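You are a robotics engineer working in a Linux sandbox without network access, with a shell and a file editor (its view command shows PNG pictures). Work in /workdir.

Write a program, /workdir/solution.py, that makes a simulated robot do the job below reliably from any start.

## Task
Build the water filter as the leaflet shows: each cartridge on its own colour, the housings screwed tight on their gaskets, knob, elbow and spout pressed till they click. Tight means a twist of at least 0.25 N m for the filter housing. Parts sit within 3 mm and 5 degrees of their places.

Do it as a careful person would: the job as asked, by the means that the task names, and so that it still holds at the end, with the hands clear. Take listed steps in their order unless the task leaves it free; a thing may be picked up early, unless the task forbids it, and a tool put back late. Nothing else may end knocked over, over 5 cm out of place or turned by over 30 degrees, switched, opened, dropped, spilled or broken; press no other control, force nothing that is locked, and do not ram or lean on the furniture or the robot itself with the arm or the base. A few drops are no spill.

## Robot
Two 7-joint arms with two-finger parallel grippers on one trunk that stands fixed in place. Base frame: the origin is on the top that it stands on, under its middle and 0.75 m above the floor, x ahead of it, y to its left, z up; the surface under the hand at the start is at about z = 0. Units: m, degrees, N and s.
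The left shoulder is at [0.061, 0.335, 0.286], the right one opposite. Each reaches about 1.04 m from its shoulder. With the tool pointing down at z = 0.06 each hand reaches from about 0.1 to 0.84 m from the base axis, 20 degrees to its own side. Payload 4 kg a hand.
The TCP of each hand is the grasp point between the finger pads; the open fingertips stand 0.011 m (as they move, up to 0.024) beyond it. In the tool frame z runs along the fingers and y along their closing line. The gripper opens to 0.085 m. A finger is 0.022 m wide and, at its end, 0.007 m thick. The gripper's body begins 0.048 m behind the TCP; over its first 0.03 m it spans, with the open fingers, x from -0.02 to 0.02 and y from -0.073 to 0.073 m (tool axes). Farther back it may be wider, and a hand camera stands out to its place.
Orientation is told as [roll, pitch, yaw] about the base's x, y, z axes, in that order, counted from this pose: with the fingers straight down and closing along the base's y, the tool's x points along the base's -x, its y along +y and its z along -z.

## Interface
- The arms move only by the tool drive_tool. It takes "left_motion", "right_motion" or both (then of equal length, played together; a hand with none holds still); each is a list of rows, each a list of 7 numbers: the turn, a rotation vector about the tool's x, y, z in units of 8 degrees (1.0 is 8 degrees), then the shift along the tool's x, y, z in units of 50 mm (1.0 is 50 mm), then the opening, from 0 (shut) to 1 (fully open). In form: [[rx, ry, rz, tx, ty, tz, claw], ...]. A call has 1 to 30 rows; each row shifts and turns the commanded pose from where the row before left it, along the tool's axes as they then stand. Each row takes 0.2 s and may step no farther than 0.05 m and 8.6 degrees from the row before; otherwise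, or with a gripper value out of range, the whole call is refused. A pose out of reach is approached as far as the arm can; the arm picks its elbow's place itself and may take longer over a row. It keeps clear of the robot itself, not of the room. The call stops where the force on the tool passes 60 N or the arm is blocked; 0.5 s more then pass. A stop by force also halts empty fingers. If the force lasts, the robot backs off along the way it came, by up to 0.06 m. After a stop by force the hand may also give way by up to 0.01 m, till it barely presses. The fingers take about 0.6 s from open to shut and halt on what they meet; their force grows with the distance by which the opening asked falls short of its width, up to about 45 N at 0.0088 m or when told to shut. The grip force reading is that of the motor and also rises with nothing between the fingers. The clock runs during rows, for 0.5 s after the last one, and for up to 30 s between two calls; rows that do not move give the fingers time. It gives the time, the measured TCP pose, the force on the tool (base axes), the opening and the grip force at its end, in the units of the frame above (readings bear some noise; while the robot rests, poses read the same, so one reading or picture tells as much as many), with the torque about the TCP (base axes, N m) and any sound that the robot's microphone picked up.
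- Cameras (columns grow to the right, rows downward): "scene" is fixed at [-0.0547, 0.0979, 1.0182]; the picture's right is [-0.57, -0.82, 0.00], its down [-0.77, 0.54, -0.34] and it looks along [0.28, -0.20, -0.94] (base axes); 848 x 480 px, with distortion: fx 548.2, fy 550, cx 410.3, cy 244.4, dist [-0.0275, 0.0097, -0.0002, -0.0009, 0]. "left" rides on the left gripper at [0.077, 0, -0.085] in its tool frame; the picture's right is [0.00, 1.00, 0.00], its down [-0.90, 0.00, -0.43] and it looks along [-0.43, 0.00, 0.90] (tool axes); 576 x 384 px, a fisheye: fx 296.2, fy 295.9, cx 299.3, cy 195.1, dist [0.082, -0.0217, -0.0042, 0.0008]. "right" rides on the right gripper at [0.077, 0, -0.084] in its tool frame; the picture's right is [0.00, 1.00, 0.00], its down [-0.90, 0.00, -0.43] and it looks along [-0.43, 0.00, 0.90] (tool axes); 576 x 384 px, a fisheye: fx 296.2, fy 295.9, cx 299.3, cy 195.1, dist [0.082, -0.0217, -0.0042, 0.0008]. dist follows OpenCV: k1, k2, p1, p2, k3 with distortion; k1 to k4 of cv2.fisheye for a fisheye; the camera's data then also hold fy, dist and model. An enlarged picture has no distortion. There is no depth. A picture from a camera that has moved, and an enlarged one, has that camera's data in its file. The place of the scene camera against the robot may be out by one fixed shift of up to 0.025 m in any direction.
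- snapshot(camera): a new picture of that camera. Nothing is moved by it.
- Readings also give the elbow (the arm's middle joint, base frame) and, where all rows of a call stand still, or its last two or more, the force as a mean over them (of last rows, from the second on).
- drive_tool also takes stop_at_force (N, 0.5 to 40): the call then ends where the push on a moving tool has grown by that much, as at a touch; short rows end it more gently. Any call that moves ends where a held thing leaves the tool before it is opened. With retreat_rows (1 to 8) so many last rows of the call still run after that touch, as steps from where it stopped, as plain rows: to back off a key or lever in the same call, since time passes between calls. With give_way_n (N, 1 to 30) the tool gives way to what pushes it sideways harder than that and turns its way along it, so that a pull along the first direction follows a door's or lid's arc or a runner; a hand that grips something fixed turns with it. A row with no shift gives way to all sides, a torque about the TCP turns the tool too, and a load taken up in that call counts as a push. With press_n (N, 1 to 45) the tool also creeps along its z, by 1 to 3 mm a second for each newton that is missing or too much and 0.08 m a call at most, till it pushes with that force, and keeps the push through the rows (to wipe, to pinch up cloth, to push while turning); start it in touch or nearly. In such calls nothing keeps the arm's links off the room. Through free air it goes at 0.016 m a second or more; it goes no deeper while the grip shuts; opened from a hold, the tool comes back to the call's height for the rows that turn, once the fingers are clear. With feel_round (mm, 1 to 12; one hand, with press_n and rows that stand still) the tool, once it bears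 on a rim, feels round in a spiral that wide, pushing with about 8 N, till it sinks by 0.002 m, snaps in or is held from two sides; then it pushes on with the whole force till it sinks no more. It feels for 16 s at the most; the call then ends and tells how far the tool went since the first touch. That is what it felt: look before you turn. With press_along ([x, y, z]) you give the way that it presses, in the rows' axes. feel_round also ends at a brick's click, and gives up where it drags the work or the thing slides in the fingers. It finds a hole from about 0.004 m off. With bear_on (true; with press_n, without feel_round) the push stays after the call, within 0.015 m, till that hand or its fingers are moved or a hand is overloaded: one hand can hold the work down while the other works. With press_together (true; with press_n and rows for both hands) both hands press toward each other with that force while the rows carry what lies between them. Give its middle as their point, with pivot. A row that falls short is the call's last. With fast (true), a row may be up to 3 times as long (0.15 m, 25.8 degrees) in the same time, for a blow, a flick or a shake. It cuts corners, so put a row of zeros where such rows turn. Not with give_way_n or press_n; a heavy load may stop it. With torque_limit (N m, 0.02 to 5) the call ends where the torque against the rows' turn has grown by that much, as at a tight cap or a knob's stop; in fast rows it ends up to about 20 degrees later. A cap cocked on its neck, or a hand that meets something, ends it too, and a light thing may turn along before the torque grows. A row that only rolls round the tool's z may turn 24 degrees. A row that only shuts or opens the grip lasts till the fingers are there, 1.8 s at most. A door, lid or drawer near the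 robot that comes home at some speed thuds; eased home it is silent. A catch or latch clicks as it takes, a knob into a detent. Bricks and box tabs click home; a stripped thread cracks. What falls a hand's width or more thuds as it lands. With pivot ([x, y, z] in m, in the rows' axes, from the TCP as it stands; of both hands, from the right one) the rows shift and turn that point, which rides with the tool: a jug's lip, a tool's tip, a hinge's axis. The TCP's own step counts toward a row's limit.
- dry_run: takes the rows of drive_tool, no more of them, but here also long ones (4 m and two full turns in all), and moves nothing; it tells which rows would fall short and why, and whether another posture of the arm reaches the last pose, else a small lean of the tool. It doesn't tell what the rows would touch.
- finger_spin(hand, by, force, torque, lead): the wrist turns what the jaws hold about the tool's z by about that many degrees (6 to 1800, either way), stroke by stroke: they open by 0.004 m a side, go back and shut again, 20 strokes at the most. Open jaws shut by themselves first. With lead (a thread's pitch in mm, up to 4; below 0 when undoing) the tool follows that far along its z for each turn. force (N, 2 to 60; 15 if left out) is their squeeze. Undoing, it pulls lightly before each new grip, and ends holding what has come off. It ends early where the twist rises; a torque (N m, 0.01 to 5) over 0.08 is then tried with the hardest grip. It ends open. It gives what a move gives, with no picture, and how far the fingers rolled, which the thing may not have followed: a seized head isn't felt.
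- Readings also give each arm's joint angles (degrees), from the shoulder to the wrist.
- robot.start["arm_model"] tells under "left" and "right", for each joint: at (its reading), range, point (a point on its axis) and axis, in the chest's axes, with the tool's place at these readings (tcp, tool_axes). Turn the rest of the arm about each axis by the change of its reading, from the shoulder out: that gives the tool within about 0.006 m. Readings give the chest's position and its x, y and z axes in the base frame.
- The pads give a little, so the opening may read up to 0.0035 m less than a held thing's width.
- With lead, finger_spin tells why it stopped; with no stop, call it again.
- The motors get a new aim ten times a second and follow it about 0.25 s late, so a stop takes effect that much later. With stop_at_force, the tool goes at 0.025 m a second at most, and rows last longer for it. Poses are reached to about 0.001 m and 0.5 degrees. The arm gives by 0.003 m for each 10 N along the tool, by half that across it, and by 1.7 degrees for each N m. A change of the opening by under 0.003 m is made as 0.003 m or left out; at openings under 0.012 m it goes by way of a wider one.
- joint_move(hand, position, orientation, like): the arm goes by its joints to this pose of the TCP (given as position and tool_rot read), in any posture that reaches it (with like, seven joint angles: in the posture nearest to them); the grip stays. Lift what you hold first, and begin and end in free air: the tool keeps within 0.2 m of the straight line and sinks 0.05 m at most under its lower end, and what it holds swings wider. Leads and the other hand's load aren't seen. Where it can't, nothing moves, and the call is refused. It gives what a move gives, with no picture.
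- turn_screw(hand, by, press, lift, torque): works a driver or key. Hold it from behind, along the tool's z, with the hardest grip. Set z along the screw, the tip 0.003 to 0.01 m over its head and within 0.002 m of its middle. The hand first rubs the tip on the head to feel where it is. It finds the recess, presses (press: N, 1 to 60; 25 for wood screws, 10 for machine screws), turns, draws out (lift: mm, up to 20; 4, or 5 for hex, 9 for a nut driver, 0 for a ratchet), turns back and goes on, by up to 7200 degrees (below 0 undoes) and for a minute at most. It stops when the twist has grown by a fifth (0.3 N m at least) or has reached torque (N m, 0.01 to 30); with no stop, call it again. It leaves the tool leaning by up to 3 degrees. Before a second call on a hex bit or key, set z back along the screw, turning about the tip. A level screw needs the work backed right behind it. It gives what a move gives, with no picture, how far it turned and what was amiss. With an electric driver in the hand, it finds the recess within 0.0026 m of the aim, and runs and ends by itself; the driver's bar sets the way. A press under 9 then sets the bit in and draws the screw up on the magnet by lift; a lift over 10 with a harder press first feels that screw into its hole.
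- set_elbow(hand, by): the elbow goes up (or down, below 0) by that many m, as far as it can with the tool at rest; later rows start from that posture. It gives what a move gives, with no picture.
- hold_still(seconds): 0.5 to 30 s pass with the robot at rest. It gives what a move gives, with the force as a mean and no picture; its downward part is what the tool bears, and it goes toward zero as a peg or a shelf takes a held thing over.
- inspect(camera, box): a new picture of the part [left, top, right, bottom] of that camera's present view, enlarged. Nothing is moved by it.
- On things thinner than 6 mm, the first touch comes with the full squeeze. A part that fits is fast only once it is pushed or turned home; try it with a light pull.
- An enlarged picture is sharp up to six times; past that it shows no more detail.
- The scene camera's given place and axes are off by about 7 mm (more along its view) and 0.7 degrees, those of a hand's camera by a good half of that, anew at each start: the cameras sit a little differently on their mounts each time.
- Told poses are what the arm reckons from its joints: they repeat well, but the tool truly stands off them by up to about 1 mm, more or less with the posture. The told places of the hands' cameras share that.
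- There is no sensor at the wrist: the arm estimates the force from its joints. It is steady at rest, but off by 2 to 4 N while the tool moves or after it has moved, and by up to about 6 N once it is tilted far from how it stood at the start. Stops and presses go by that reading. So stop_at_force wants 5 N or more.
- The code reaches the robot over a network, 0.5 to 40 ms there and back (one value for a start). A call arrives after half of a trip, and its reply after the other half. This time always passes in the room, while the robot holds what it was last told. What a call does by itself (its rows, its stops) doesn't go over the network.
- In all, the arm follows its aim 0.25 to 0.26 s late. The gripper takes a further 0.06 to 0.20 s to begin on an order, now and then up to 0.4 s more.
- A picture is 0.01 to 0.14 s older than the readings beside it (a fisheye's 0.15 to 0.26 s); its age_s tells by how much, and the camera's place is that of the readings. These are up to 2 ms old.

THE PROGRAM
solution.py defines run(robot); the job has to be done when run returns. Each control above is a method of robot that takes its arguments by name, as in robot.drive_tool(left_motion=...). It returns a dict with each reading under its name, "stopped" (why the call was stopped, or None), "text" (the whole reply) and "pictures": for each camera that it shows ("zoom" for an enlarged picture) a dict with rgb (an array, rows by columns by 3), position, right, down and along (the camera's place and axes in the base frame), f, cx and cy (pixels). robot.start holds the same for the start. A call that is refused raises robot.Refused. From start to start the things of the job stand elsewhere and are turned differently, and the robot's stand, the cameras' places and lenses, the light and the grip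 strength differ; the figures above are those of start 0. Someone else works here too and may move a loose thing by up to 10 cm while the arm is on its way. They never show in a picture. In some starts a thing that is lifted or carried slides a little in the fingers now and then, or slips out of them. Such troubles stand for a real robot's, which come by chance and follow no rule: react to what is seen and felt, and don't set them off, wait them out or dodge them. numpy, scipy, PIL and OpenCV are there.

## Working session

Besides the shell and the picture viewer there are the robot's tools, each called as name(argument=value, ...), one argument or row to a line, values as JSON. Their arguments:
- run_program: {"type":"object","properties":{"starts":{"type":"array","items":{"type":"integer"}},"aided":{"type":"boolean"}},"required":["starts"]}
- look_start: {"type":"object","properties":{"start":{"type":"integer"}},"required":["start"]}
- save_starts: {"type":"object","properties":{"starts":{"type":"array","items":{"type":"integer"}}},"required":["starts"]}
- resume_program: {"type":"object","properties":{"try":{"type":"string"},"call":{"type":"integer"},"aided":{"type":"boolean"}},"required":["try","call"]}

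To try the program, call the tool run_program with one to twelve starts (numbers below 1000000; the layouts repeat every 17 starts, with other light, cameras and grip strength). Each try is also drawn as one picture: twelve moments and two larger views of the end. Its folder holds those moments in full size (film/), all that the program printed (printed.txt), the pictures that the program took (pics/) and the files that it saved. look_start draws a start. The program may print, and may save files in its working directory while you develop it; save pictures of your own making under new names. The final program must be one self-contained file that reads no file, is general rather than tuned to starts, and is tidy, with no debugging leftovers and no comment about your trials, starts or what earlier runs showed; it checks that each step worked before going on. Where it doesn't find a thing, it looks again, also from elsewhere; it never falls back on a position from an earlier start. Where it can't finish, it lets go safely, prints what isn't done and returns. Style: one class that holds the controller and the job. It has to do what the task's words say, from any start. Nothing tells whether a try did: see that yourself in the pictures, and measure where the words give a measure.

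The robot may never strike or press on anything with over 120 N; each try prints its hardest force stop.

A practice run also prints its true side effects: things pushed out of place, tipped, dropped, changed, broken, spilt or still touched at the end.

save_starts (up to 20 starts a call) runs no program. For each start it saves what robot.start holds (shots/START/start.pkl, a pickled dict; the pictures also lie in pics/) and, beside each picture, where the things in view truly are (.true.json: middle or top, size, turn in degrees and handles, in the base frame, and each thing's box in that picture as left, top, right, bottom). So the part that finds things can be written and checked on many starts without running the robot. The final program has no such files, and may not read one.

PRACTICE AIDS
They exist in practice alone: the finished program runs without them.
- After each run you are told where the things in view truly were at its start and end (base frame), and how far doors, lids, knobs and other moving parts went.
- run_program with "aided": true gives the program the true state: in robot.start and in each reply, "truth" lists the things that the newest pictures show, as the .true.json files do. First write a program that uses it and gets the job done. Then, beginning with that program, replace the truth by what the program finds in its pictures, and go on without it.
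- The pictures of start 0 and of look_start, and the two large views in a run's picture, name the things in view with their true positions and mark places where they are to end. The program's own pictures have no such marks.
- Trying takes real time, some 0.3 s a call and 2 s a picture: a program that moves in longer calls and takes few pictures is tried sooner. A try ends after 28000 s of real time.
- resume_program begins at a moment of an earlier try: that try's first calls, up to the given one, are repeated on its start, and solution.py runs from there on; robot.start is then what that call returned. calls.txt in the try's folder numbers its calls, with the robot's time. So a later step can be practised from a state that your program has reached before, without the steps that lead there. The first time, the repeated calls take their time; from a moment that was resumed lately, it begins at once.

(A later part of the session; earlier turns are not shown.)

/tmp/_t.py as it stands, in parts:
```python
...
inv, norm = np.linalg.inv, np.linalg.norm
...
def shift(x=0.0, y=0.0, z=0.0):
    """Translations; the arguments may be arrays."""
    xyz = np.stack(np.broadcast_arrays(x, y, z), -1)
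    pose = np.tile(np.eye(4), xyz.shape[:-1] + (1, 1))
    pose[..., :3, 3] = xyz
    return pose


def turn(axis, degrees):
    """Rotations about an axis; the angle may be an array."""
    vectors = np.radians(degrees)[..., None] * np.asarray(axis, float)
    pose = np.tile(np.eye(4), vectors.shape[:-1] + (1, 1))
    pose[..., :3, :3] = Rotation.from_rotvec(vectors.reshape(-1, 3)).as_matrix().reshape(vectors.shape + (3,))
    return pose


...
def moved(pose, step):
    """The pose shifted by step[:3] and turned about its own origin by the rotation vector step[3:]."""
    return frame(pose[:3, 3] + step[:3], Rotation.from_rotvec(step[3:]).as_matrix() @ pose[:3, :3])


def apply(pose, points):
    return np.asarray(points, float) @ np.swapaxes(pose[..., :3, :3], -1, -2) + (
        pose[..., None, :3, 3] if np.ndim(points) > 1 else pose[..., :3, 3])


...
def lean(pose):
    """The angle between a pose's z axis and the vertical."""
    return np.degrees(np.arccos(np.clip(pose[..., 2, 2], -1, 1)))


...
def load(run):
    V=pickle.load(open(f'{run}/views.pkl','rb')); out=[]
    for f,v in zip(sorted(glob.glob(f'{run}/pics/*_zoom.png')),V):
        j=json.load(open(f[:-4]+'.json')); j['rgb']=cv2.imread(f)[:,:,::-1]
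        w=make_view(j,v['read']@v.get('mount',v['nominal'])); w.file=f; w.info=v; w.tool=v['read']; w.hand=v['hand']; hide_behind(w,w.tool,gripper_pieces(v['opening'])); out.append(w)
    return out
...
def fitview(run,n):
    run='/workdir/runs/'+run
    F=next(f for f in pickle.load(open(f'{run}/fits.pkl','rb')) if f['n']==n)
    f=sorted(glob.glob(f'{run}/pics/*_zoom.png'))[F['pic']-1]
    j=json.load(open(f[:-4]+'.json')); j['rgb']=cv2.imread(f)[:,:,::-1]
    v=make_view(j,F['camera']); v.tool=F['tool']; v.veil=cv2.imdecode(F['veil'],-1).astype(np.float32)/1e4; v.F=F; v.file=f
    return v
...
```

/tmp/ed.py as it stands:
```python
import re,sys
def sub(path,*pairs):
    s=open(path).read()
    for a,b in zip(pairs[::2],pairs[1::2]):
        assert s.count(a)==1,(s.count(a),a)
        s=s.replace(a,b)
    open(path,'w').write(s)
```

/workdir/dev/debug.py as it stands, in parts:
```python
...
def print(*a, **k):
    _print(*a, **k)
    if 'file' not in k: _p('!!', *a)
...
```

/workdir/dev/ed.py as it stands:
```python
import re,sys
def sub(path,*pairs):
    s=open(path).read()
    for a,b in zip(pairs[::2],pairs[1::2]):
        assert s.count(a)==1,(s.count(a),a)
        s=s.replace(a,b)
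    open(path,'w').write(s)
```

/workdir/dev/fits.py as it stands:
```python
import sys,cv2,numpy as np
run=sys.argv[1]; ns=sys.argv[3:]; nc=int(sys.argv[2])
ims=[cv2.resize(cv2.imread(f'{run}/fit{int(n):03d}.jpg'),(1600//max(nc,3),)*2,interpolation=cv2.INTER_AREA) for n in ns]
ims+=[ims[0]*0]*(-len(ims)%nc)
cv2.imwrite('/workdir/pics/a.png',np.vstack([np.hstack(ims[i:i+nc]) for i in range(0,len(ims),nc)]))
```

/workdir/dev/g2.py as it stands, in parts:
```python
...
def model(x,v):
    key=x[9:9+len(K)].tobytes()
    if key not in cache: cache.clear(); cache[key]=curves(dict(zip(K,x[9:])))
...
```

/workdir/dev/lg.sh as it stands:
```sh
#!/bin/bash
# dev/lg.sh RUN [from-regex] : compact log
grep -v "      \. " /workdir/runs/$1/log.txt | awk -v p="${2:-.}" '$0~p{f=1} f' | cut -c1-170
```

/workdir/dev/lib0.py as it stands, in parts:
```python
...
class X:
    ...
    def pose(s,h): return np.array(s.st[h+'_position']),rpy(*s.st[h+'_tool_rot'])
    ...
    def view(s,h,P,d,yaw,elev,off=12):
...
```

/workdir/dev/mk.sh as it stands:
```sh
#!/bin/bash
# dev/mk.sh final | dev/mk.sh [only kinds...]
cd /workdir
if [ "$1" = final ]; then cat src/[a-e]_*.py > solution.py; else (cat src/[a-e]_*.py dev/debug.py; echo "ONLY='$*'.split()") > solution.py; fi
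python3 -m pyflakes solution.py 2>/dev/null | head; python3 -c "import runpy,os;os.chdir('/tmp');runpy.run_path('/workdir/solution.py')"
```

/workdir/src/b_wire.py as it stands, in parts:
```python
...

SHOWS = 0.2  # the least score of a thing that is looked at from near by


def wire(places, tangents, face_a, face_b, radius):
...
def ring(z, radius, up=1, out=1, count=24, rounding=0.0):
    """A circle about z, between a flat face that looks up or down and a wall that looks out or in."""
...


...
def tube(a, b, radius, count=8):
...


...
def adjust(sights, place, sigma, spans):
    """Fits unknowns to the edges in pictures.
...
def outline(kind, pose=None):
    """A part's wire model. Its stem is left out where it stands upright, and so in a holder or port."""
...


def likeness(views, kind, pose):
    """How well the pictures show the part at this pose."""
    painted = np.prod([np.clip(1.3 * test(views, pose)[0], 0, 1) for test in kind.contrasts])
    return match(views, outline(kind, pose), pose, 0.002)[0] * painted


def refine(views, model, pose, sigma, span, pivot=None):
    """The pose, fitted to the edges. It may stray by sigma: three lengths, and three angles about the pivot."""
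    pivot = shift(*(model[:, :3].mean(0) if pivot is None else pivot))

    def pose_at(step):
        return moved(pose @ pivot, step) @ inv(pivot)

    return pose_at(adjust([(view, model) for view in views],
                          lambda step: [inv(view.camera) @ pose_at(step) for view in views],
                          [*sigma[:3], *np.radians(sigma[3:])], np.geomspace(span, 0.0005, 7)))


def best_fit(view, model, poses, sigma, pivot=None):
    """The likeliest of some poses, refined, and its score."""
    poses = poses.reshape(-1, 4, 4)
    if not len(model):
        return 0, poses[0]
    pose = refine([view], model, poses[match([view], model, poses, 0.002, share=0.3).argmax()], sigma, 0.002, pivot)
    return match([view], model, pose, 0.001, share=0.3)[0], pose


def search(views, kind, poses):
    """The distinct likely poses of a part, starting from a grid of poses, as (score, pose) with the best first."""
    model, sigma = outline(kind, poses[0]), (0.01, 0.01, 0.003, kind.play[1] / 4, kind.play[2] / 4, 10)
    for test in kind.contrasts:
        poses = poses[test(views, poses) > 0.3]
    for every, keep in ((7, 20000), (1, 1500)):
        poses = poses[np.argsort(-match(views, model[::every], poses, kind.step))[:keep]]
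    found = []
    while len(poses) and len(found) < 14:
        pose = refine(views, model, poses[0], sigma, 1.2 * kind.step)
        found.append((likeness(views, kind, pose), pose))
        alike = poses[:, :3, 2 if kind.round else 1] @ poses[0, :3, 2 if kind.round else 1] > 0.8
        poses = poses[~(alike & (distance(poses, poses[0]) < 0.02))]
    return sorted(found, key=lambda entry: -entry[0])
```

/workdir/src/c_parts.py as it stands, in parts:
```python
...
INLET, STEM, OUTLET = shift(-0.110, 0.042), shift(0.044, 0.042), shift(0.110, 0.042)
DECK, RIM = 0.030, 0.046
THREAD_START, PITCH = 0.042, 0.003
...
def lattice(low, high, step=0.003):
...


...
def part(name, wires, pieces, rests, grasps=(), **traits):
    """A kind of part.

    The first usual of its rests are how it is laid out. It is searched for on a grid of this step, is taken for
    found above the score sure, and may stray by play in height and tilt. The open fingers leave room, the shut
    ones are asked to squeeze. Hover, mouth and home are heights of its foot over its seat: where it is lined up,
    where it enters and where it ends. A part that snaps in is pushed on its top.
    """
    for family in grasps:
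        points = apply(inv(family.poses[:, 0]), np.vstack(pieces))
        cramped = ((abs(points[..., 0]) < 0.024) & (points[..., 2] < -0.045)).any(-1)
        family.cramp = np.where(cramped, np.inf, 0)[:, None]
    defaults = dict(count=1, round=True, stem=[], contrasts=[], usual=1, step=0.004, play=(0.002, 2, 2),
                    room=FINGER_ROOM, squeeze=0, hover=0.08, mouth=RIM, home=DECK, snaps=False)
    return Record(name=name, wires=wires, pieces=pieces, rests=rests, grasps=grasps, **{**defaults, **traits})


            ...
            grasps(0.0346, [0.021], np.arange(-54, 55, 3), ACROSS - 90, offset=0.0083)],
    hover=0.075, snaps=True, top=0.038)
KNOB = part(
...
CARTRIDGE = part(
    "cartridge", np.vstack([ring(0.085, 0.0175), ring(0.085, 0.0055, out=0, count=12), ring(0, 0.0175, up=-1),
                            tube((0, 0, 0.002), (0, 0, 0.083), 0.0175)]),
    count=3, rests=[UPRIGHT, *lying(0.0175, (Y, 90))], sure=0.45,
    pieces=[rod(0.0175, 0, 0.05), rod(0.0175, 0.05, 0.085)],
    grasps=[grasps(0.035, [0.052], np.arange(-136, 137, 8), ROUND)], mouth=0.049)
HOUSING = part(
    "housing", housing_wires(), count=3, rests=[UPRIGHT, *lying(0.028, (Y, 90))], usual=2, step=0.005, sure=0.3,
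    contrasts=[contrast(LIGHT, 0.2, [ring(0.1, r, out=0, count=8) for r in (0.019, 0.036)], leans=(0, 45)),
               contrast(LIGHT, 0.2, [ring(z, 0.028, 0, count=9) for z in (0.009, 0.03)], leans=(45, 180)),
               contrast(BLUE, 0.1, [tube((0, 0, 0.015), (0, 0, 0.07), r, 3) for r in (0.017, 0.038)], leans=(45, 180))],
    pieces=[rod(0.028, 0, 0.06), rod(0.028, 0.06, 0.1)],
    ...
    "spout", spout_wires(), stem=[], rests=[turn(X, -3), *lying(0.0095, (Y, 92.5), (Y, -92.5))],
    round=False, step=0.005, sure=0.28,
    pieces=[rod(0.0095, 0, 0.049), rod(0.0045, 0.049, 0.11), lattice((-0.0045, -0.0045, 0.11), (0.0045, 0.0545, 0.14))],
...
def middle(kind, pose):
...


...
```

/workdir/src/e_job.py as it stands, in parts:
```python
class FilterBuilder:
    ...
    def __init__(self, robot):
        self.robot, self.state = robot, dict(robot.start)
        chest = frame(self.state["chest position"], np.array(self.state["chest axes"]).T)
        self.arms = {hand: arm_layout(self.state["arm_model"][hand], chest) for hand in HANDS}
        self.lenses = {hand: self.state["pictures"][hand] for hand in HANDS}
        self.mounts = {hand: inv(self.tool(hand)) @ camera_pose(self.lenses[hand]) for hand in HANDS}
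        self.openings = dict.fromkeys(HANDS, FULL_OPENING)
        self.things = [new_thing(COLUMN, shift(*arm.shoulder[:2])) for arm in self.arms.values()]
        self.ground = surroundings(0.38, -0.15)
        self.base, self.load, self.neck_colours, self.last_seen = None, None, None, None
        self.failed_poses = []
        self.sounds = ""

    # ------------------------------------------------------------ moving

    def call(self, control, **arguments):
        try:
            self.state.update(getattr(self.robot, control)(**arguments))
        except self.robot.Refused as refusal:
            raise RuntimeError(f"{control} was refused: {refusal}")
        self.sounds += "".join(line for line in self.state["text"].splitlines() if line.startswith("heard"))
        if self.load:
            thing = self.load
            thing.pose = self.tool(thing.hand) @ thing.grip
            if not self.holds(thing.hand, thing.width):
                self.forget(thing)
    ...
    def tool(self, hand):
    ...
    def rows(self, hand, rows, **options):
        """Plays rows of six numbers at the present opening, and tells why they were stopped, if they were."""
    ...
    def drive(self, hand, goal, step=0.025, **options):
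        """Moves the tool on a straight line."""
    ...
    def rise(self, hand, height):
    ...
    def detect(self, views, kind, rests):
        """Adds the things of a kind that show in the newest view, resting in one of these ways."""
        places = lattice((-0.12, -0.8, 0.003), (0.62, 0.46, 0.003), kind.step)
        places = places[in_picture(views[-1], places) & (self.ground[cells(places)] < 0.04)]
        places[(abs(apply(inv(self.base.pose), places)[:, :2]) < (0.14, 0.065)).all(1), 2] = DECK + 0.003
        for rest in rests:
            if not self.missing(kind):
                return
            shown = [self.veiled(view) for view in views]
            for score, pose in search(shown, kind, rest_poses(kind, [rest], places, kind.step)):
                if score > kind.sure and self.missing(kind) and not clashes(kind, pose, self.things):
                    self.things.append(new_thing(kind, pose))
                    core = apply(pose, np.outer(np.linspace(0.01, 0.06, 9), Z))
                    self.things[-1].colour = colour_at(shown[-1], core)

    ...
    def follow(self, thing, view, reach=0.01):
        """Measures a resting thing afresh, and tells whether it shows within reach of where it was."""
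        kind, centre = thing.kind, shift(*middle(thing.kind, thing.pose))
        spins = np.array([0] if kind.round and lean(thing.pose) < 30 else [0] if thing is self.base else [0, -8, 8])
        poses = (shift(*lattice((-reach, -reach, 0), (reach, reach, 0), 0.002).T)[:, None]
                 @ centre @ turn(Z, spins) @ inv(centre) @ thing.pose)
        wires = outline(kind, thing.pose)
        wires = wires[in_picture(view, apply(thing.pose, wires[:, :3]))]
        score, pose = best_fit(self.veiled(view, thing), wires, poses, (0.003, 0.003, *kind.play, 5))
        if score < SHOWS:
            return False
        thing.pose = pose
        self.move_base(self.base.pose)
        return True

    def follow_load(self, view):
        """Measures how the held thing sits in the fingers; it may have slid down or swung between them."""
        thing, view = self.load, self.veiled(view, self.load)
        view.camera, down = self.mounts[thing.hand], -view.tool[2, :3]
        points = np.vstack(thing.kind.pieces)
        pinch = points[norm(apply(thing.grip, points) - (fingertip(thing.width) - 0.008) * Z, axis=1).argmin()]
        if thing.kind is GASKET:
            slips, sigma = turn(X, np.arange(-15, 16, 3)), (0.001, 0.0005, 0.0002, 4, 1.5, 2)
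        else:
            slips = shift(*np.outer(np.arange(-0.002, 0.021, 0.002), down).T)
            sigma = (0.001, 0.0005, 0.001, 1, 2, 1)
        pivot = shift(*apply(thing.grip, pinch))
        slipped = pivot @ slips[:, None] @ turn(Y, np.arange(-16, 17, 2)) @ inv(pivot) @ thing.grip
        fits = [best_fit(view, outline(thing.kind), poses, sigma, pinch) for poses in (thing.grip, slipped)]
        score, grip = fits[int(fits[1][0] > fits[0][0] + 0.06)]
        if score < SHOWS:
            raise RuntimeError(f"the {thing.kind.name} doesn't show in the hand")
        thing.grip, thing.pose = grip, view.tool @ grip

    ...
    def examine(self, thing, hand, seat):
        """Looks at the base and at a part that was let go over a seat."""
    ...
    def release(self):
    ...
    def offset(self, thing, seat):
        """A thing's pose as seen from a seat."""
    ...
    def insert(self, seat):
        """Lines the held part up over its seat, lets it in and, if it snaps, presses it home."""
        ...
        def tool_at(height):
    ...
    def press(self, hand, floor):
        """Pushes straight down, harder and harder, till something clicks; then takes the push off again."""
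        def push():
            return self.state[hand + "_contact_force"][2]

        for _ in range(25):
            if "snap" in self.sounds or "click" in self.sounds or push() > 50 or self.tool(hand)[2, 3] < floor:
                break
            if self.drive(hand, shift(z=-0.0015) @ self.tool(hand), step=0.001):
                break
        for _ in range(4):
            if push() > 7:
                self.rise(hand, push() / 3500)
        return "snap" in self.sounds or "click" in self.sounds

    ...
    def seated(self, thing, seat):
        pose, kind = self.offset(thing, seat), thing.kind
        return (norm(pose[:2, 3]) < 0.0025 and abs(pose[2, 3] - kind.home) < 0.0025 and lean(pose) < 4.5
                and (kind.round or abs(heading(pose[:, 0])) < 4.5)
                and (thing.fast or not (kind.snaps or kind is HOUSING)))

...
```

```bash
cd /workdir && cat > /tmp/e.py <<'E'
import sys; sys.path.insert(0,'/workdir/dev')
from ed import sub
sub('src/b_wire.py',
'''    """The pose, fitted to the edges. It may stray by sigma: three lengths, and three angles about the pivot."""
    pivot = shift(*(model[:, :3].mean(0) if pivot is None else pivot))

    def pose_at(step):
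        return moved(pose @ pivot, step) @ inv(pivot)

    return pose_at(adjust([(view, model) for view in views],
                          lambda step: [inv(view.camera) @ pose_at(step) for view in views],
                          [*sigma[:3], *np.radians(sigma[3:])], np.geomspace(span, 0.0005, 7)))
''','''    """The pose, fitted to the edges. It may stray by sigma: three lengths, and three angles about the pivot.

    How large a small thing looks tells little of its distance, so each view has a scale of its own.
    """
    centre = model[:, :3].mean(0)
    pivot = shift(*(centre if pivot is None else pivot))

    def pose_at(step):
        return moved(pose @ pivot, step[:6]) @ inv(pivot)

    def place(step):
        seen = inv([view.camera for view in views]) @ pose_at(step)
        return shift(*(step[6:] * apply(seen, centre).T)) @ seen

    scales = [MODEL_ERROR / norm(model[:, :3].std(0))] * len(views)
    return pose_at(adjust([(view, model) for view in views], place, [*sigma[:3], *np.radians(sigma[3:]), *scales],
                          np.geomspace(span, 0.0005, 7)))
''',
'''SHOWS = 0.2  # the least score of a thing that is looked at from near by
''','''SHOWS = 0.2  # the least score of a thing that is looked at from near by
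MODEL_ERROR = 0.0002
''',
'''    if not len(model):
        return 0, poses[0]''','''    if len(model) < 8:
        return 0, poses[0]''',
'''    model, sigma = outline(kind, poses[0]), (0.01, 0.01, 0.003, kind.play[1] / 4, kind.play[2] / 4, 10)
''','''    model, sigma = outline(kind, poses[0]), (0.01, 0.01, *play(kind, poses[0]) * [1.5, 0.25, 0.25], 10)
''',
'''def likeness(''','''def play(kind, pose):
    """How far a resting part may be off in height and in its two tilts."""
    return np.array(kind.play if lean(pose) < 30 else (0.002, 2, 2))


def likeness(''')
sub('src/c_parts.py',
'''np.vstack([ring(0.085, 0.0175), ring(0.085, 0.0055, out=0, count=12), ring(0, 0.0175, up=-1),
                            tube((0, 0, 0.002), (0, 0, 0.083), 0.0175)]),''',
'''np.vstack([ring(0.085, 0.0181), ring(0.085, 0.0066, out=0, count=12), ring(0.077, 0.0181, up=0),
                            ring(0, 0.0181, up=-1), ring(0.0075, 0.0181, up=0, count=12),
                            tube((0, 0, 0.008), (0, 0, 0.077), 0.0178)]),''',
'''step=0.004, play=(0.002, 2, 2),''','''step=0.004, play=(0.002, 0.5, 0.5),''',
'''    hover=0.075, snaps=True, top=0.038)''','''    play=(0.0002, 0.5, 0.5), hover=0.075, snaps=True, top=0.038)''',
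'''    round=False, step=0.005, sure=0.28,''','''    round=False, step=0.005, sure=0.28, play=(0.0005, 2, 2),''',
'''DECK, RIM = 0.030, 0.046''','''TRAY_FLOOR, DECK, RIM = 0.004, 0.030, 0.046''',
'''and may stray by play in height and tilt.''','''and upright it may stray by play in height and tilt.''')
sub('src/e_job.py',
'''        places = lattice((-0.12, -0.8, 0.003), (0.62, 0.46, 0.003), kind.step)
''','''        places = lattice((-0.12, -0.8, TRAY_FLOOR), (0.62, 0.46, TRAY_FLOOR), kind.step)
''',
'''.all(1), 2] = DECK + 0.003
''','''.all(1), 2] = DECK
        places[:, 2] += self.base.pose[2, 3]
''',
'''(0.003, 0.003, *kind.play, 5))''','''(0.003, 0.003, *play(kind, thing.pose), 5))''',
'''            slips, sigma = turn(X, np.arange(-15, 16, 3)), (0.001, 0.0005, 0.0002, 4, 1.5, 2)
        else:
            slips = shift(*np.outer(np.arange(-0.002, 0.021, 0.002), down).T)
            sigma = (0.001, 0.0005, 0.001, 1, 2, 1)
''','''            slips, sigmas = turn(X, np.arange(-15, 16, 3)), 2 * [(0.001, 0.0005, 0.0002, 4, 1.5, 2)]
        else:
            slips = shift(*np.outer(np.arange(-0.002, 0.021, 0.002), down).T)
            sigmas = (0.0005, 0.0005, 0.0005, 0.5, 1, 0.5), (0.001, 0.0005, 0.002, 1, 2, 1)
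''',
'''        fits = [best_fit(view, outline(thing.kind), poses, sigma, pinch) for poses in (thing.grip, slipped)]
''','''        fits = [best_fit(view, outline(thing.kind), *guess, pinch) for guess in zip((thing.grip, slipped), sigmas)]
''',
'''            self.sounds = ""
            self.drive(hand, tool_at((THREAD_START if kind is HOUSING else kind.home) - 0.001), step=0.001,
                       stop_at_force=7)
            if self.offset(thing, seat)[2, 3] > kind.mouth - 0.0022:
                self.rows(hand, np.zeros((2, 6)), press_n=10, feel_round=4,
                          press_along=(-self.tool(hand)[2, :3]).tolist())
                if self.offset(thing, seat)[2, 3] > kind.mouth - 0.0022:
                    raise RuntimeError(f"the {kind.name} doesn't go in")
            if kind.snaps:
                thing.fast = self.press(hand, tool_at(kind.home - 0.002)[2, 3])
        self.release()
        self.rise(hand, 0.03)
        self.examine(thing, hand, seat)
''','''            self.let_in(seat, tool_at((THREAD_START if kind is HOUSING else kind.home) - 0.001))
        self.release()
        self.rise(hand, 0.03)
        self.examine(thing, hand, seat)

    def let_in(self, seat, bottom):
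        """Goes down toward the tool pose bottom, feeling for the socket if the held part stops on its rim."""
        thing, hand, kind = self.load, self.load.hand, self.load.kind

        def outside():
            return self.offset(thing, seat)[2, 3] > (kind.mouth + kind.home) / 2

        self.sounds, felt = "", ""
        self.drive(hand, bottom, step=0.001, stop_at_force=7)
        if outside():
            felt = self.rows(hand, np.zeros((2, 6)), press_n=10, feel_round=4,
                             press_along=(-self.tool(hand)[2, :3]).tolist()) or ""
        if kind.snaps and ("sank" in felt or not outside()):
            thing.fast = self.press(hand, bottom[2, 3] - 0.003)
        if not ("sank" in felt if kind is HOUSING else thing.fast or not outside()):
            self.rise(hand, 0.025)
            raise RuntimeError(f"the {kind.name} doesn't go in")
''',
'''shift(z=-0.0015) @ self.tool(hand), step=0.001''','''shift(z=-0.0018) @ self.tool(hand), step=0.001''',
'''abs(pose[2, 3] - kind.home) < 0.0025''','''abs(pose[2, 3] - kind.home) < 0.003''')
E
python3 /tmp/e.py && dev/mk.sh && cat > dev/t4.py <<'E'
import re
for run in ['017_start7','017_start3','017_start4','015_start7','015_start3']:
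    L=open(f'runs/{run}/log.txt').read().split('\n')
    k=0
    for l in L:
        m=re.search(r'(follow|examine) (cartridge )?#(\d+) ',l)
        if 'INSTALL' in l: cur=l.split()[-1]
        if not m or cur!='cartridge': continue
        k+=1
        if k>9: break
        n=int(m[3]); v=fitview(run,n); p=v.F['prior'] if m[1]=='follow' else v.F['pose']
        p=v.F['pose']; p=shift(*middle(CARTRIDGE,p)[:2],.0035 if p[2,3]<.02 else .0295)
        s,q=best_fit(v,CARTRIDGE.wires,shift(*lattice((-.004,-.004,0),(.004,.004,0),.002).T)@p,(.003,.003,.002,.5,.5,5) if m[1]=='follow' else (.001,.001,.002,3,3,3))
        print(run,m[1],n,'%.2f'%s,q[:3,3]*1e3,'lean %.1f'%lean(q))
E
dev/r.sh dev/t4.py
```

```text
017_start7 follow 51 0.66 [238.5784 153.0679   2.9519] lean 0.2
017_start7 follow 52 0.65 [238.496  153.1794   3.0792] lean 0.2
017_start7 examine 60 0.61 [356.4741 -66.6566  29.3935] lean 0.1
017_start7 follow 61 0.61 [356.39   -66.7949  29.1718] lean 0.1
017_start7 follow 62 0.59 [356.304  -66.7581  29.0336] lean 0.2
017_start7 examine 70 0.58 [356.5676 -66.3399  29.4344] lean 0.1
017_start7 follow 71 0.61 [356.639  -66.7858  29.0067] lean 0.1
017_start7 follow 72 0.59 [356.7265 -66.5484  29.292 ] lean 0.1
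017_start7 examine 80 0.58 [356.4308 -66.4577  29.3239] lean 0.0
017_start3 follow 51 0.72 [250.3408 153.9271   3.7098] lean 0.0
017_start3 follow 52 0.71 [250.0494 153.9399   3.7366] lean 0.1
017_start3 examine 60 0.66 [ 280.7444 -110.1987   29.4576] lean 0.5
017_start3 follow 61 0.74 [248.4911 238.0345   3.3553] lean 0.0
017_start3 follow 62 0.74 [248.4517 237.8104   3.6279] lean 0.1
017_start3 examine 70 0.67 [ 350.5175 -161.9016   29.2699] lean 0.1
017_start3 follow 71 0.67 [ 351.2608 -161.996    29.7171] lean 0.1
017_start3 follow 72 0.68 [ 350.9734 -162.0988   29.7002] lean 0.1
017_start3 examine 80 0.69 [ 351.1634 -162.2503   29.1096] lean 0.1
```

run_program(
  starts=[3,4,9],
)

```text
start 3: the program ran to its end; ended at 1037 s after 619 calls; force stops 0; side effects: wf housing1 is still touched; picture: runs/018_start3/film.png
truly, at the start (base frame, m): water filter base middle [0.369, -0.139, 0.028], turned -36.0 degrees; housing gasket middle [0.347, 0.071, 0.014], turned 0.0 degrees; sediment cartridge middle [0.247, 0.155, 0.047], turned 0.0 degrees; housing gasket middle [0.347, 0.155, 0.014], turned 0.0 degrees; carbon cartridge middle [0.247, 0.239, 0.047], turned 0.0 degrees; housing gasket middle [0.347, 0.239, 0.014], turned 0.0 degrees; mineral cartridge middle [0.247, 0.071, 0.047], turned 0.0 degrees; filter housing middle [0.253, -0.369, 0.054], turned 180.0 degrees; filter housing middle [0.161, -0.473, 0.028], turned 92.0 degrees; filter housing middle [0.253, -0.541, 0.054], turned 180.0 degrees; swivel spout middle [0.355, -0.536, 0.073], turned -180.0 degrees; inlet elbow middle [0.355, -0.439, 0.023], turned 180.0 degrees; tap knob middle [0.355, -0.365, 0.015], turned 180.0 degrees; spray bottle trigger middle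 [0.5, -0.798, 0.097], turned to -0.0 degrees (shut 0.0, open 20.0); filter housing tray middle [0.305, -0.455, 0.011], turned 180.0 degrees; water filter leaflet middle [0.633, -0.132, 0.133], turned -90.0 degrees
truly, at the end (base frame, m): water filter base middle [0.331, -0.119, 0.028], turned -38.0 degrees; housing gasket middle [0.244, -0.087, 0.032], turned 18.0 degrees; sediment cartridge middle [0.244, -0.087, 0.073], turned -8.0 degrees; housing gasket middle [0.313, -0.142, 0.032], turned -20.0 degrees; carbon cartridge middle [0.313, -0.141, 0.073], turned -79.0 degrees; housing gasket middle [0.382, -0.194, 0.032], turned -163.0 degrees; mineral cartridge middle [0.382, -0.195, 0.073], turned -78.0 degrees; filter housing middle [0.244, -0.087, 0.083], turned -85.0 degrees; filter housing middle [-0.003, -0.644, 0.364], turned -148.0 degrees; filter housing middle [0.313, -0.141, 0.083], turned -157.0 degrees; swivel spout middle [0.357, -0.536, 0.073], turned 180.0 degrees; inlet elbow middle [0.275, -0.012, 0.049], turned -39.0 degrees; tap knob middle [0.391, -0.113, 0.053], turned -157.0 degrees
truly, parts that move: spray bottle trigger turns from 0 (shut) to 20 (open) degrees: -0 at the start, -0 to -0 on the way, -0 at the end
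housing: the housing doesn't go in
housing: the housing doesn't sit right
housing: it doesn't come up
housing: it doesn't come up
housing: it doesn't come up
housing: it doesn't come up
housing: it doesn't come up
housing: the housing isn't where it was
housing: there is no free way for the right hand
Stopped, as the housing couldn't be fitted. Not done: housing, housing, spout

start 4: the program ran to its end; ended at 443 s after 364 calls; force stops 0; side effects: none; picture: runs/018_start4/film.png
truly, at the start (base frame, m): water filter base middle [0.338, -0.2, 0.028], turned 49.0 degrees; housing gasket middle [0.347, 0.021, 0.014], turned 0.0 degrees; sediment cartridge middle [0.247, 0.105, 0.047], turned 0.0 degrees; housing gasket middle [0.347, 0.105, 0.014], turned 0.0 degrees; carbon cartridge middle [0.247, 0.189, 0.047], turned 0.0 degrees; housing gasket middle [0.347, 0.189, 0.014], turned 0.0 degrees; mineral cartridge middle [0.247, 0.021, 0.047], turned 0.0 degrees; filter housing middle [0.253, -0.419, 0.054], turned 180.0 degrees; filter housing middle [0.16, -0.517, 0.028], turned -106.0 degrees; filter housing middle [0.286, -0.6, 0.032], turned -70.0 degrees; swivel spout middle [0.355, -0.586, 0.073], turned -180.0 degrees; inlet elbow middle [0.355, -0.489, 0.023], turned 180.0 degrees; tap knob middle [0.355, -0.415, 0.015], turned 180.0 degrees; filter housing tray middle [0.305, -0.505, 0.011], turned 180.0 degrees; water filter leaflet middle [0.614, -0.178, 0.133], turned -86.0 degrees; filter cartridge tray middle [0.305, 0.105, 0.006], turned 0.0 degrees
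truly, at the end (base frame, m): water filter base middle [0.338, -0.201, 0.028], turned 49.0 degrees; housing gasket middle [0.347, 0.021, 0.014], turned 0.0 degrees; sediment cartridge middle [0.247, 0.105, 0.047], turned 0.0 degrees; housing gasket middle [0.347, 0.105, 0.014], turned 0.0 degrees; carbon cartridge middle [0.247, 0.189, 0.047], turned 0.0 degrees; housing gasket middle [0.347, 0.189, 0.014], turned 0.0 degrees; mineral cartridge middle [0.247, 0.021, 0.047], turned 0.0 degrees; filter housing middle [0.253, -0.419, 0.054], turned -180.0 degrees; filter housing middle [0.16, -0.517, 0.028], turned -106.0 degrees; filter housing middle [0.286, -0.6, 0.032], turned -94.0 degrees; swivel spout middle [0.355, -0.586, 0.073], turned -180.0 degrees; inlet elbow middle [0.228, -0.251, 0.049], turned 49.0 degrees; tap knob middle [0.355, -0.415, 0.015], turned -180.0 degrees
truly, parts that move: spray bottle trigger turns from 0 (shut) to 20 (open) degrees: -0 at the start, -0 to -0 on the way, -0 at the end
elbow: the elbow doesn't sit right
elbow: the elbow doesn't sit right
elbow: the elbow doesn't sit right
elbow: the elbow doesn't sit right
elbow: the elbow doesn't sit right
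elbow: the elbow doesn't sit right
elbow: the elbow doesn't sit right
elbow: the elbow doesn't sit right
Stopped, as the elbow couldn't be fitted. Not done: elbow, knob, gasket, gasket, gasket, cartridge, cartridge, cartridge, housing, housing, housing, spout

start 9: the program ran to its end; ended at 776 s after 508 calls; force stops 0; side effects: none; picture: runs/018_start9/film.png
truly, at the start (base frame, m): water filter base middle [0.302, -0.112, 0.028], turned 148.0 degrees; housing gasket middle [0.297, 0.121, 0.014], turned 0.0 degrees; sediment cartridge middle [0.197, 0.205, 0.047], turned 0.0 degrees; housing gasket middle [0.297, 0.205, 0.014], turned 0.0 degrees; carbon cartridge middle [0.197, 0.289, 0.047], turned 0.0 degrees; housing gasket middle [0.297, 0.289, 0.014], turned 0.0 degrees; mineral cartridge middle [0.197, 0.121, 0.047], turned 0.0 degrees; filter housing middle [0.203, -0.319, 0.054], turned 180.0 degrees; filter housing middle [0.186, -0.408, 0.032], turned -97.0 degrees; filter housing middle [0.203, -0.491, 0.054], turned 180.0 degrees; swivel spout middle [0.305, -0.486, 0.073], turned -180.0 degrees; inlet elbow middle [0.305, -0.389, 0.023], turned 180.0 degrees; tap knob middle [0.305, -0.315, 0.015], turned 180.0 degrees; water filter leaflet middle [0.583, -0.084, 0.133], turned -91.0 degrees; filter housing tray middle [0.255, -0.405, 0.011], turned 180.0 degrees; spray bottle trigger middle [0.45, -0.749, 0.097], turned to -0.0 degrees (shut 0.0, open 20.0)
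truly, at the end (base frame, m): water filter base middle [0.297, -0.095, 0.028], turned 150.0 degrees; housing gasket middle [0.386, -0.115, 0.032], turned -69.0 degrees; sediment cartridge middle [0.388, -0.114, 0.073], turned -64.0 degrees; housing gasket middle [0.312, -0.071, 0.031], turned 31.0 degrees; carbon cartridge middle [0.312, -0.07, 0.073], turned -126.0 degrees; housing gasket middle [0.236, -0.027, 0.032], turned 51.0 degrees; mineral cartridge middle [0.235, -0.026, 0.073], turned 50.0 degrees; filter housing middle [0.203, -0.319, 0.054], turned -180.0 degrees; filter housing middle [0.185, -0.408, 0.032], turned -170.0 degrees; filter housing middle [0.311, -0.071, 0.083], turned -140.0 degrees; swivel spout middle [0.305, -0.486, 0.073], turned -180.0 degrees; inlet elbow middle [0.368, -0.194, 0.049], turned 152.0 degrees; tap knob middle [0.238, -0.109, 0.053], turned 167.0 degrees
truly, parts that move: spray bottle trigger turns from 0 (shut) to 20 (open) degrees: -0 at the start, -0 to -0 on the way, -0 at the end
housing: the housing doesn't sit right
housing: the housing doesn't sit right
housing: it doesn't come up
housing: it doesn't come up
housing: it doesn't come up
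housing: it doesn't come up
housing: it doesn't come up
housing: it doesn't come up
Stopped, as the housing couldn't be fitted. Not done: housing, housing, housing, spout
```

```bash
cd /workdir && dev/lg.sh 018_start4 "INSTALL elbow" | head -24; echo; dev/lg.sh 018_start3 "INSTALL housing" | head -50
```

```text
  77.8 INSTALL elbow
  77.8   survey
  85.3   found housing [ 0.2527 -0.4195  0.0561] lean 0 0.63 
  85.3   found housing [ 0.1611 -0.5174  0.0315] lean 90 0.61 
  85.3   found housing [ 0.2859 -0.5999  0.0317] lean 90 0.36 
  85.3   found knob [ 0.3547 -0.4152  0.0138] lean 0 0.71 
  85.3   found elbow [ 0.355  -0.4888  0.0222] lean 0 0.65 
  85.3   found spout [ 0.3543 -0.5898  0.072 ] lean 3 0.40 
 103.4   found gasket [0.3476 0.1044 0.0121] lean 0 0.72 
 103.4   found gasket [0.3476 0.1887 0.012 ] lean 0 0.70 
 103.4   found gasket [0.3474 0.0203 0.0126] lean 0 0.68 
 103.4   found cartridge [0.2469 0.1044 0.0452] lean 0 0.73 [ 0.6588 -1.0055  1.3553]
 103.4   found cartridge [0.2472 0.1889 0.0448] lean 0 0.67 [ 0.1525 -0.1374  1.1035]
 103.4   found cartridge [0.247  0.0202 0.0451] lean 0 0.65 [-0.5762 -0.7633  1.3623]
 103.4   plan elbow right cost 2.8 tilt 18 w 0.018 [ 0.355  -0.4888  0.0222] lean 0 
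 117.3    follow elbow #1 0.60 True d (0.6 0.8 -0.0|0.1 -0.2 0.3)
 120.4    follow elbow #2 0.60 True d (0.0 0.5 -0.0|-0.1 -0.0 0.1)
 126.2   insert
 136.9    load #3 0.40 #4 0.50 d (-2.4 -0.7 2.7|1.2 -2.4 -0.2)
 136.9    follow base #5 0.70 True d (-0.9 0.9 0.2|-0.0 -0.0 0.1)
 141.9    load #6 0.57 #7 0.59 d (-0.3 0.1 -0.0|0.2 -0.2 -0.1)
 141.9    follow base #8 0.67 True d (-0.1 0.5 -0.2|-0.0 -0.0 0.1)
 157.8    press True
 161.2    follow base #9 0.66 True d (0.1 -0.2 -0.3|-0.0 -0.0 -0.0)

 443.1 INSTALL housing
 443.1   plan housing right cost 0.3 tilt 7 w 0.055 [ 0.2536 -0.5402  0.0563] lean 0 
 452.9    follow housing #81 0.45 True d (-0.2 -0.7 -1.3|-0.2 -0.1 0.0)
 457.4    follow housing #82 0.49 True d (0.2 0.1 -0.5|0.1 -0.0 -0.1)
 461.0   insert
 469.0    load #83 0.54 #84 0.54 d (-0.1 0.0 0.0|-0.1 -0.0 0.0)
 469.0    follow base #85 0.69 True d (0.1 0.3 0.4|0.0 0.0 -0.1)
 474.2    load #86 0.53 #87 0.53 d (-0.0 -0.1 0.1|0.1 -0.1 -0.0)
 474.2    follow base #88 0.27 True d (2.3 -1.6 -0.3|0.0 0.0 0.0)
 496.2 !! housing: the housing doesn't go in
 496.2   insert
 500.3    load #89 0.51 #90 0.51 d (0.4 -0.4 -0.1|0.1 0.4 -0.0)
 500.3    follow base #91 0.29 True d (-6.3 -6.1 0.2|-0.0 -0.0 -0.3)
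 506.2    load #92 0.54 #93 0.56 d (0.0 0.0 -0.0|-0.1 -0.0 0.0)
 506.2    follow base #94 0.41 True d (-3.4 1.8 -0.2|-0.0 -0.0 0.2)
 520.9    follow base #95 0.58 True d (0.0 -0.1 0.1|-0.0 -0.0 -0.1)
 520.9    examine #96 0.66 (1.0 0.6 43.5|0.1 -0.3 64.8) lean 0.3 False
 520.9   tighten
 532.1    follow housing #97 0.62 True d (-1.9 0.3 1.0|0.1 -0.1 0.1)
 536.4    follow housing #98 0.50 True d (0.1 -0.0 -0.4|0.1 0.0 0.1)
 628.7    follow base #99 0.60 True d (-0.4 0.1 0.3|0.0 0.0 0.1)
 628.7    examine #100 0.55 (-0.4 0.1 35.1|0.2 -0.2 0.1) lean 0.3 True
 628.7 INSTALL housing
 628.7   plan housing right cost 0.7 tilt 23 w 0.055 [ 0.2536 -0.3694  0.057 ] lean 0 
 643.4    follow housing #101 0.52 True d (0.3 1.0 -1.7|-0.1 0.2 0.0)
 647.9    follow housing #102 0.57 True d (-0.5 -0.1 -0.3|0.3 0.0 -0.3)
 651.8   insert
 659.2    load #103 0.52 #104 0.52 d (0.3 0.2 -0.1|-0.1 0.2 0.1)
 659.2    follow base #105 0.61 True d (-0.0 0.2 0.5|0.0 0.0 -0.0)
 665.2    load #106 0.46 #107 0.50 d (-0.5 -0.2 0.2|0.1 -0.3 -0.1)
 665.2    follow base #108 0.48 True d (-3.0 2.6 1.4|-0.0 -0.1 -0.2)
 685.0    follow base #109 0.57 True d (-0.1 -1.4 -0.4|-0.1 -0.1 0.4)
 685.0    examine #110 0.52 (2.5 0.6 42.4|0.8 0.3 134.8) lean 0.7 False
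 685.0   tighten
 693.9    follow housing #111 0.54 True d (-0.0 -0.9 0.1|0.3 0.4 -0.1)
 699.5    follow housing #112 0.53 True d (0.2 -0.1 -0.2|0.0 0.1 0.1)
 785.7    follow base #113 0.71 True d (-0.7 0.8 -0.3|0.0 0.0 -0.2)
 785.7    examine #114 0.62 (3.9 -0.1 34.2|0.2 0.2 0.2) lean 0.3 True
 785.7 !! housing: the housing doesn't sit right
 785.7   plan housing left cost 0.0 tilt 0 w 0.055 [ 0.2724 -0.1158  0.0842] lean 0 
 802.5    follow housing #115 0.56 True d (0.2 -0.5 -1.1|-0.4 -0.0 -0.1)
 807.0    follow housing #116 0.56 True d (1.3 -0.1 0.4|0.4 0.2 -0.2)
 813.8 !! housing: it doesn't come up
 813.8   plan housing left cost 0.0 tilt 2 w 0.055 [ 0.2663 -0.1117  0.092 ] lean 2 
 818.6    follow housing #117 0.27 True d (-2.4 2.5 -0.3|0.0 -0.3 -0.7)
 823.0    follow housing #118 0.29 True d (-3.7 2.2 0.1|0.1 -0.1 -0.5)
 829.6 !! housing: it doesn't come up
 829.6   plan housing left cost 1.2 tilt 2 w 0.055 [ 0.2558 -0.1025  0.0914] lean 2 
 834.1    follow housing #119 0.28 True d (2.6 -1.8 0.7|0.1 -0.1 -0.6)
 839.9    follow housing #120 0.28 True d (0.1 0.3 0.8|0.1 -0.1 -0.8)
```

View /workdir/runs/018_start3/film.png

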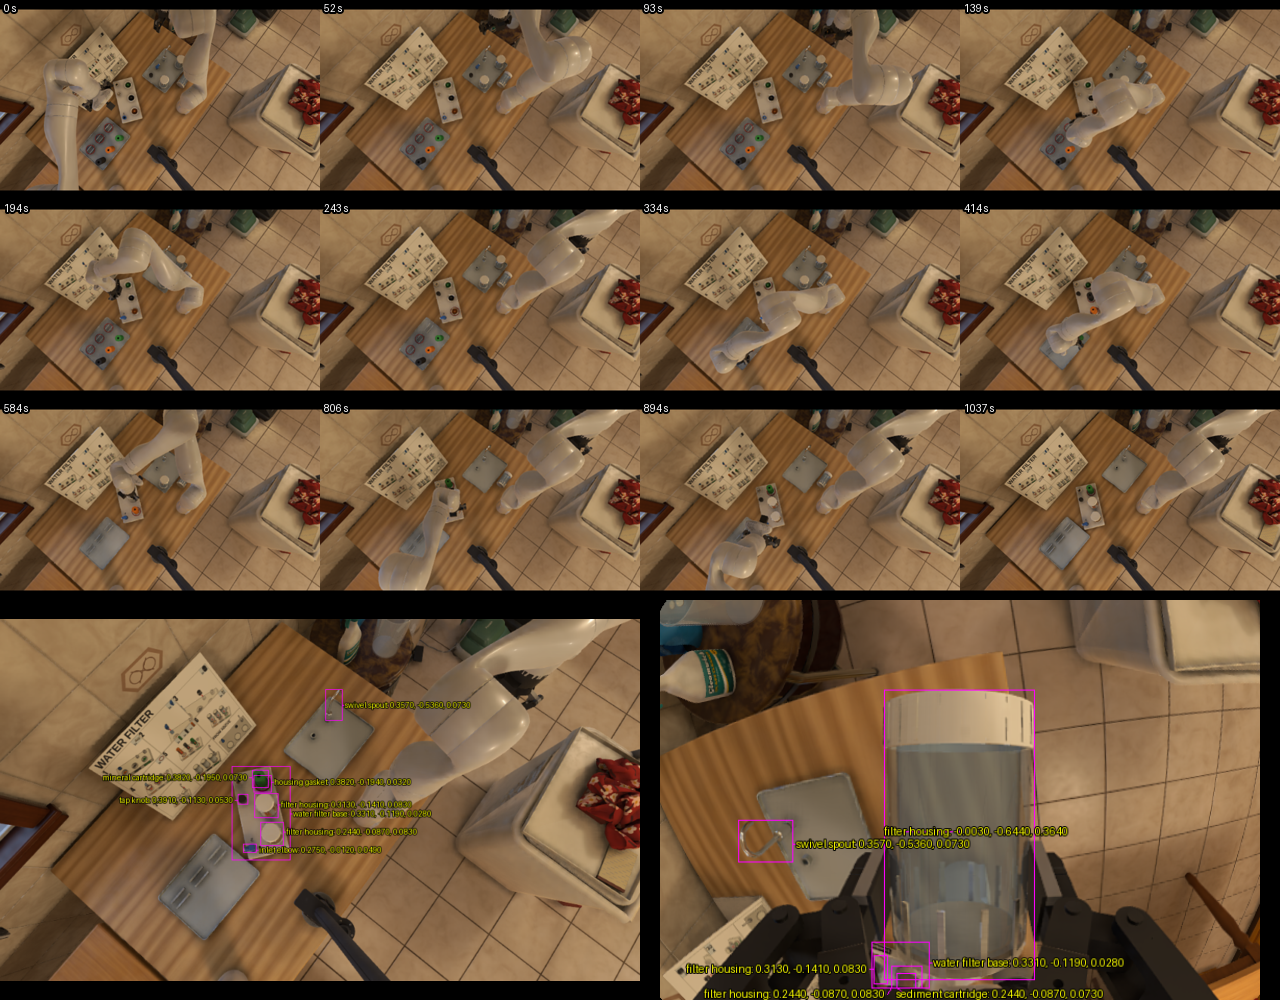

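```bash
cd /workdir && python3 dev/fits.py runs/018_start3 4 82 83 85 88 94 95 96 97 108 109 113 114
```

```text
(no output)
```

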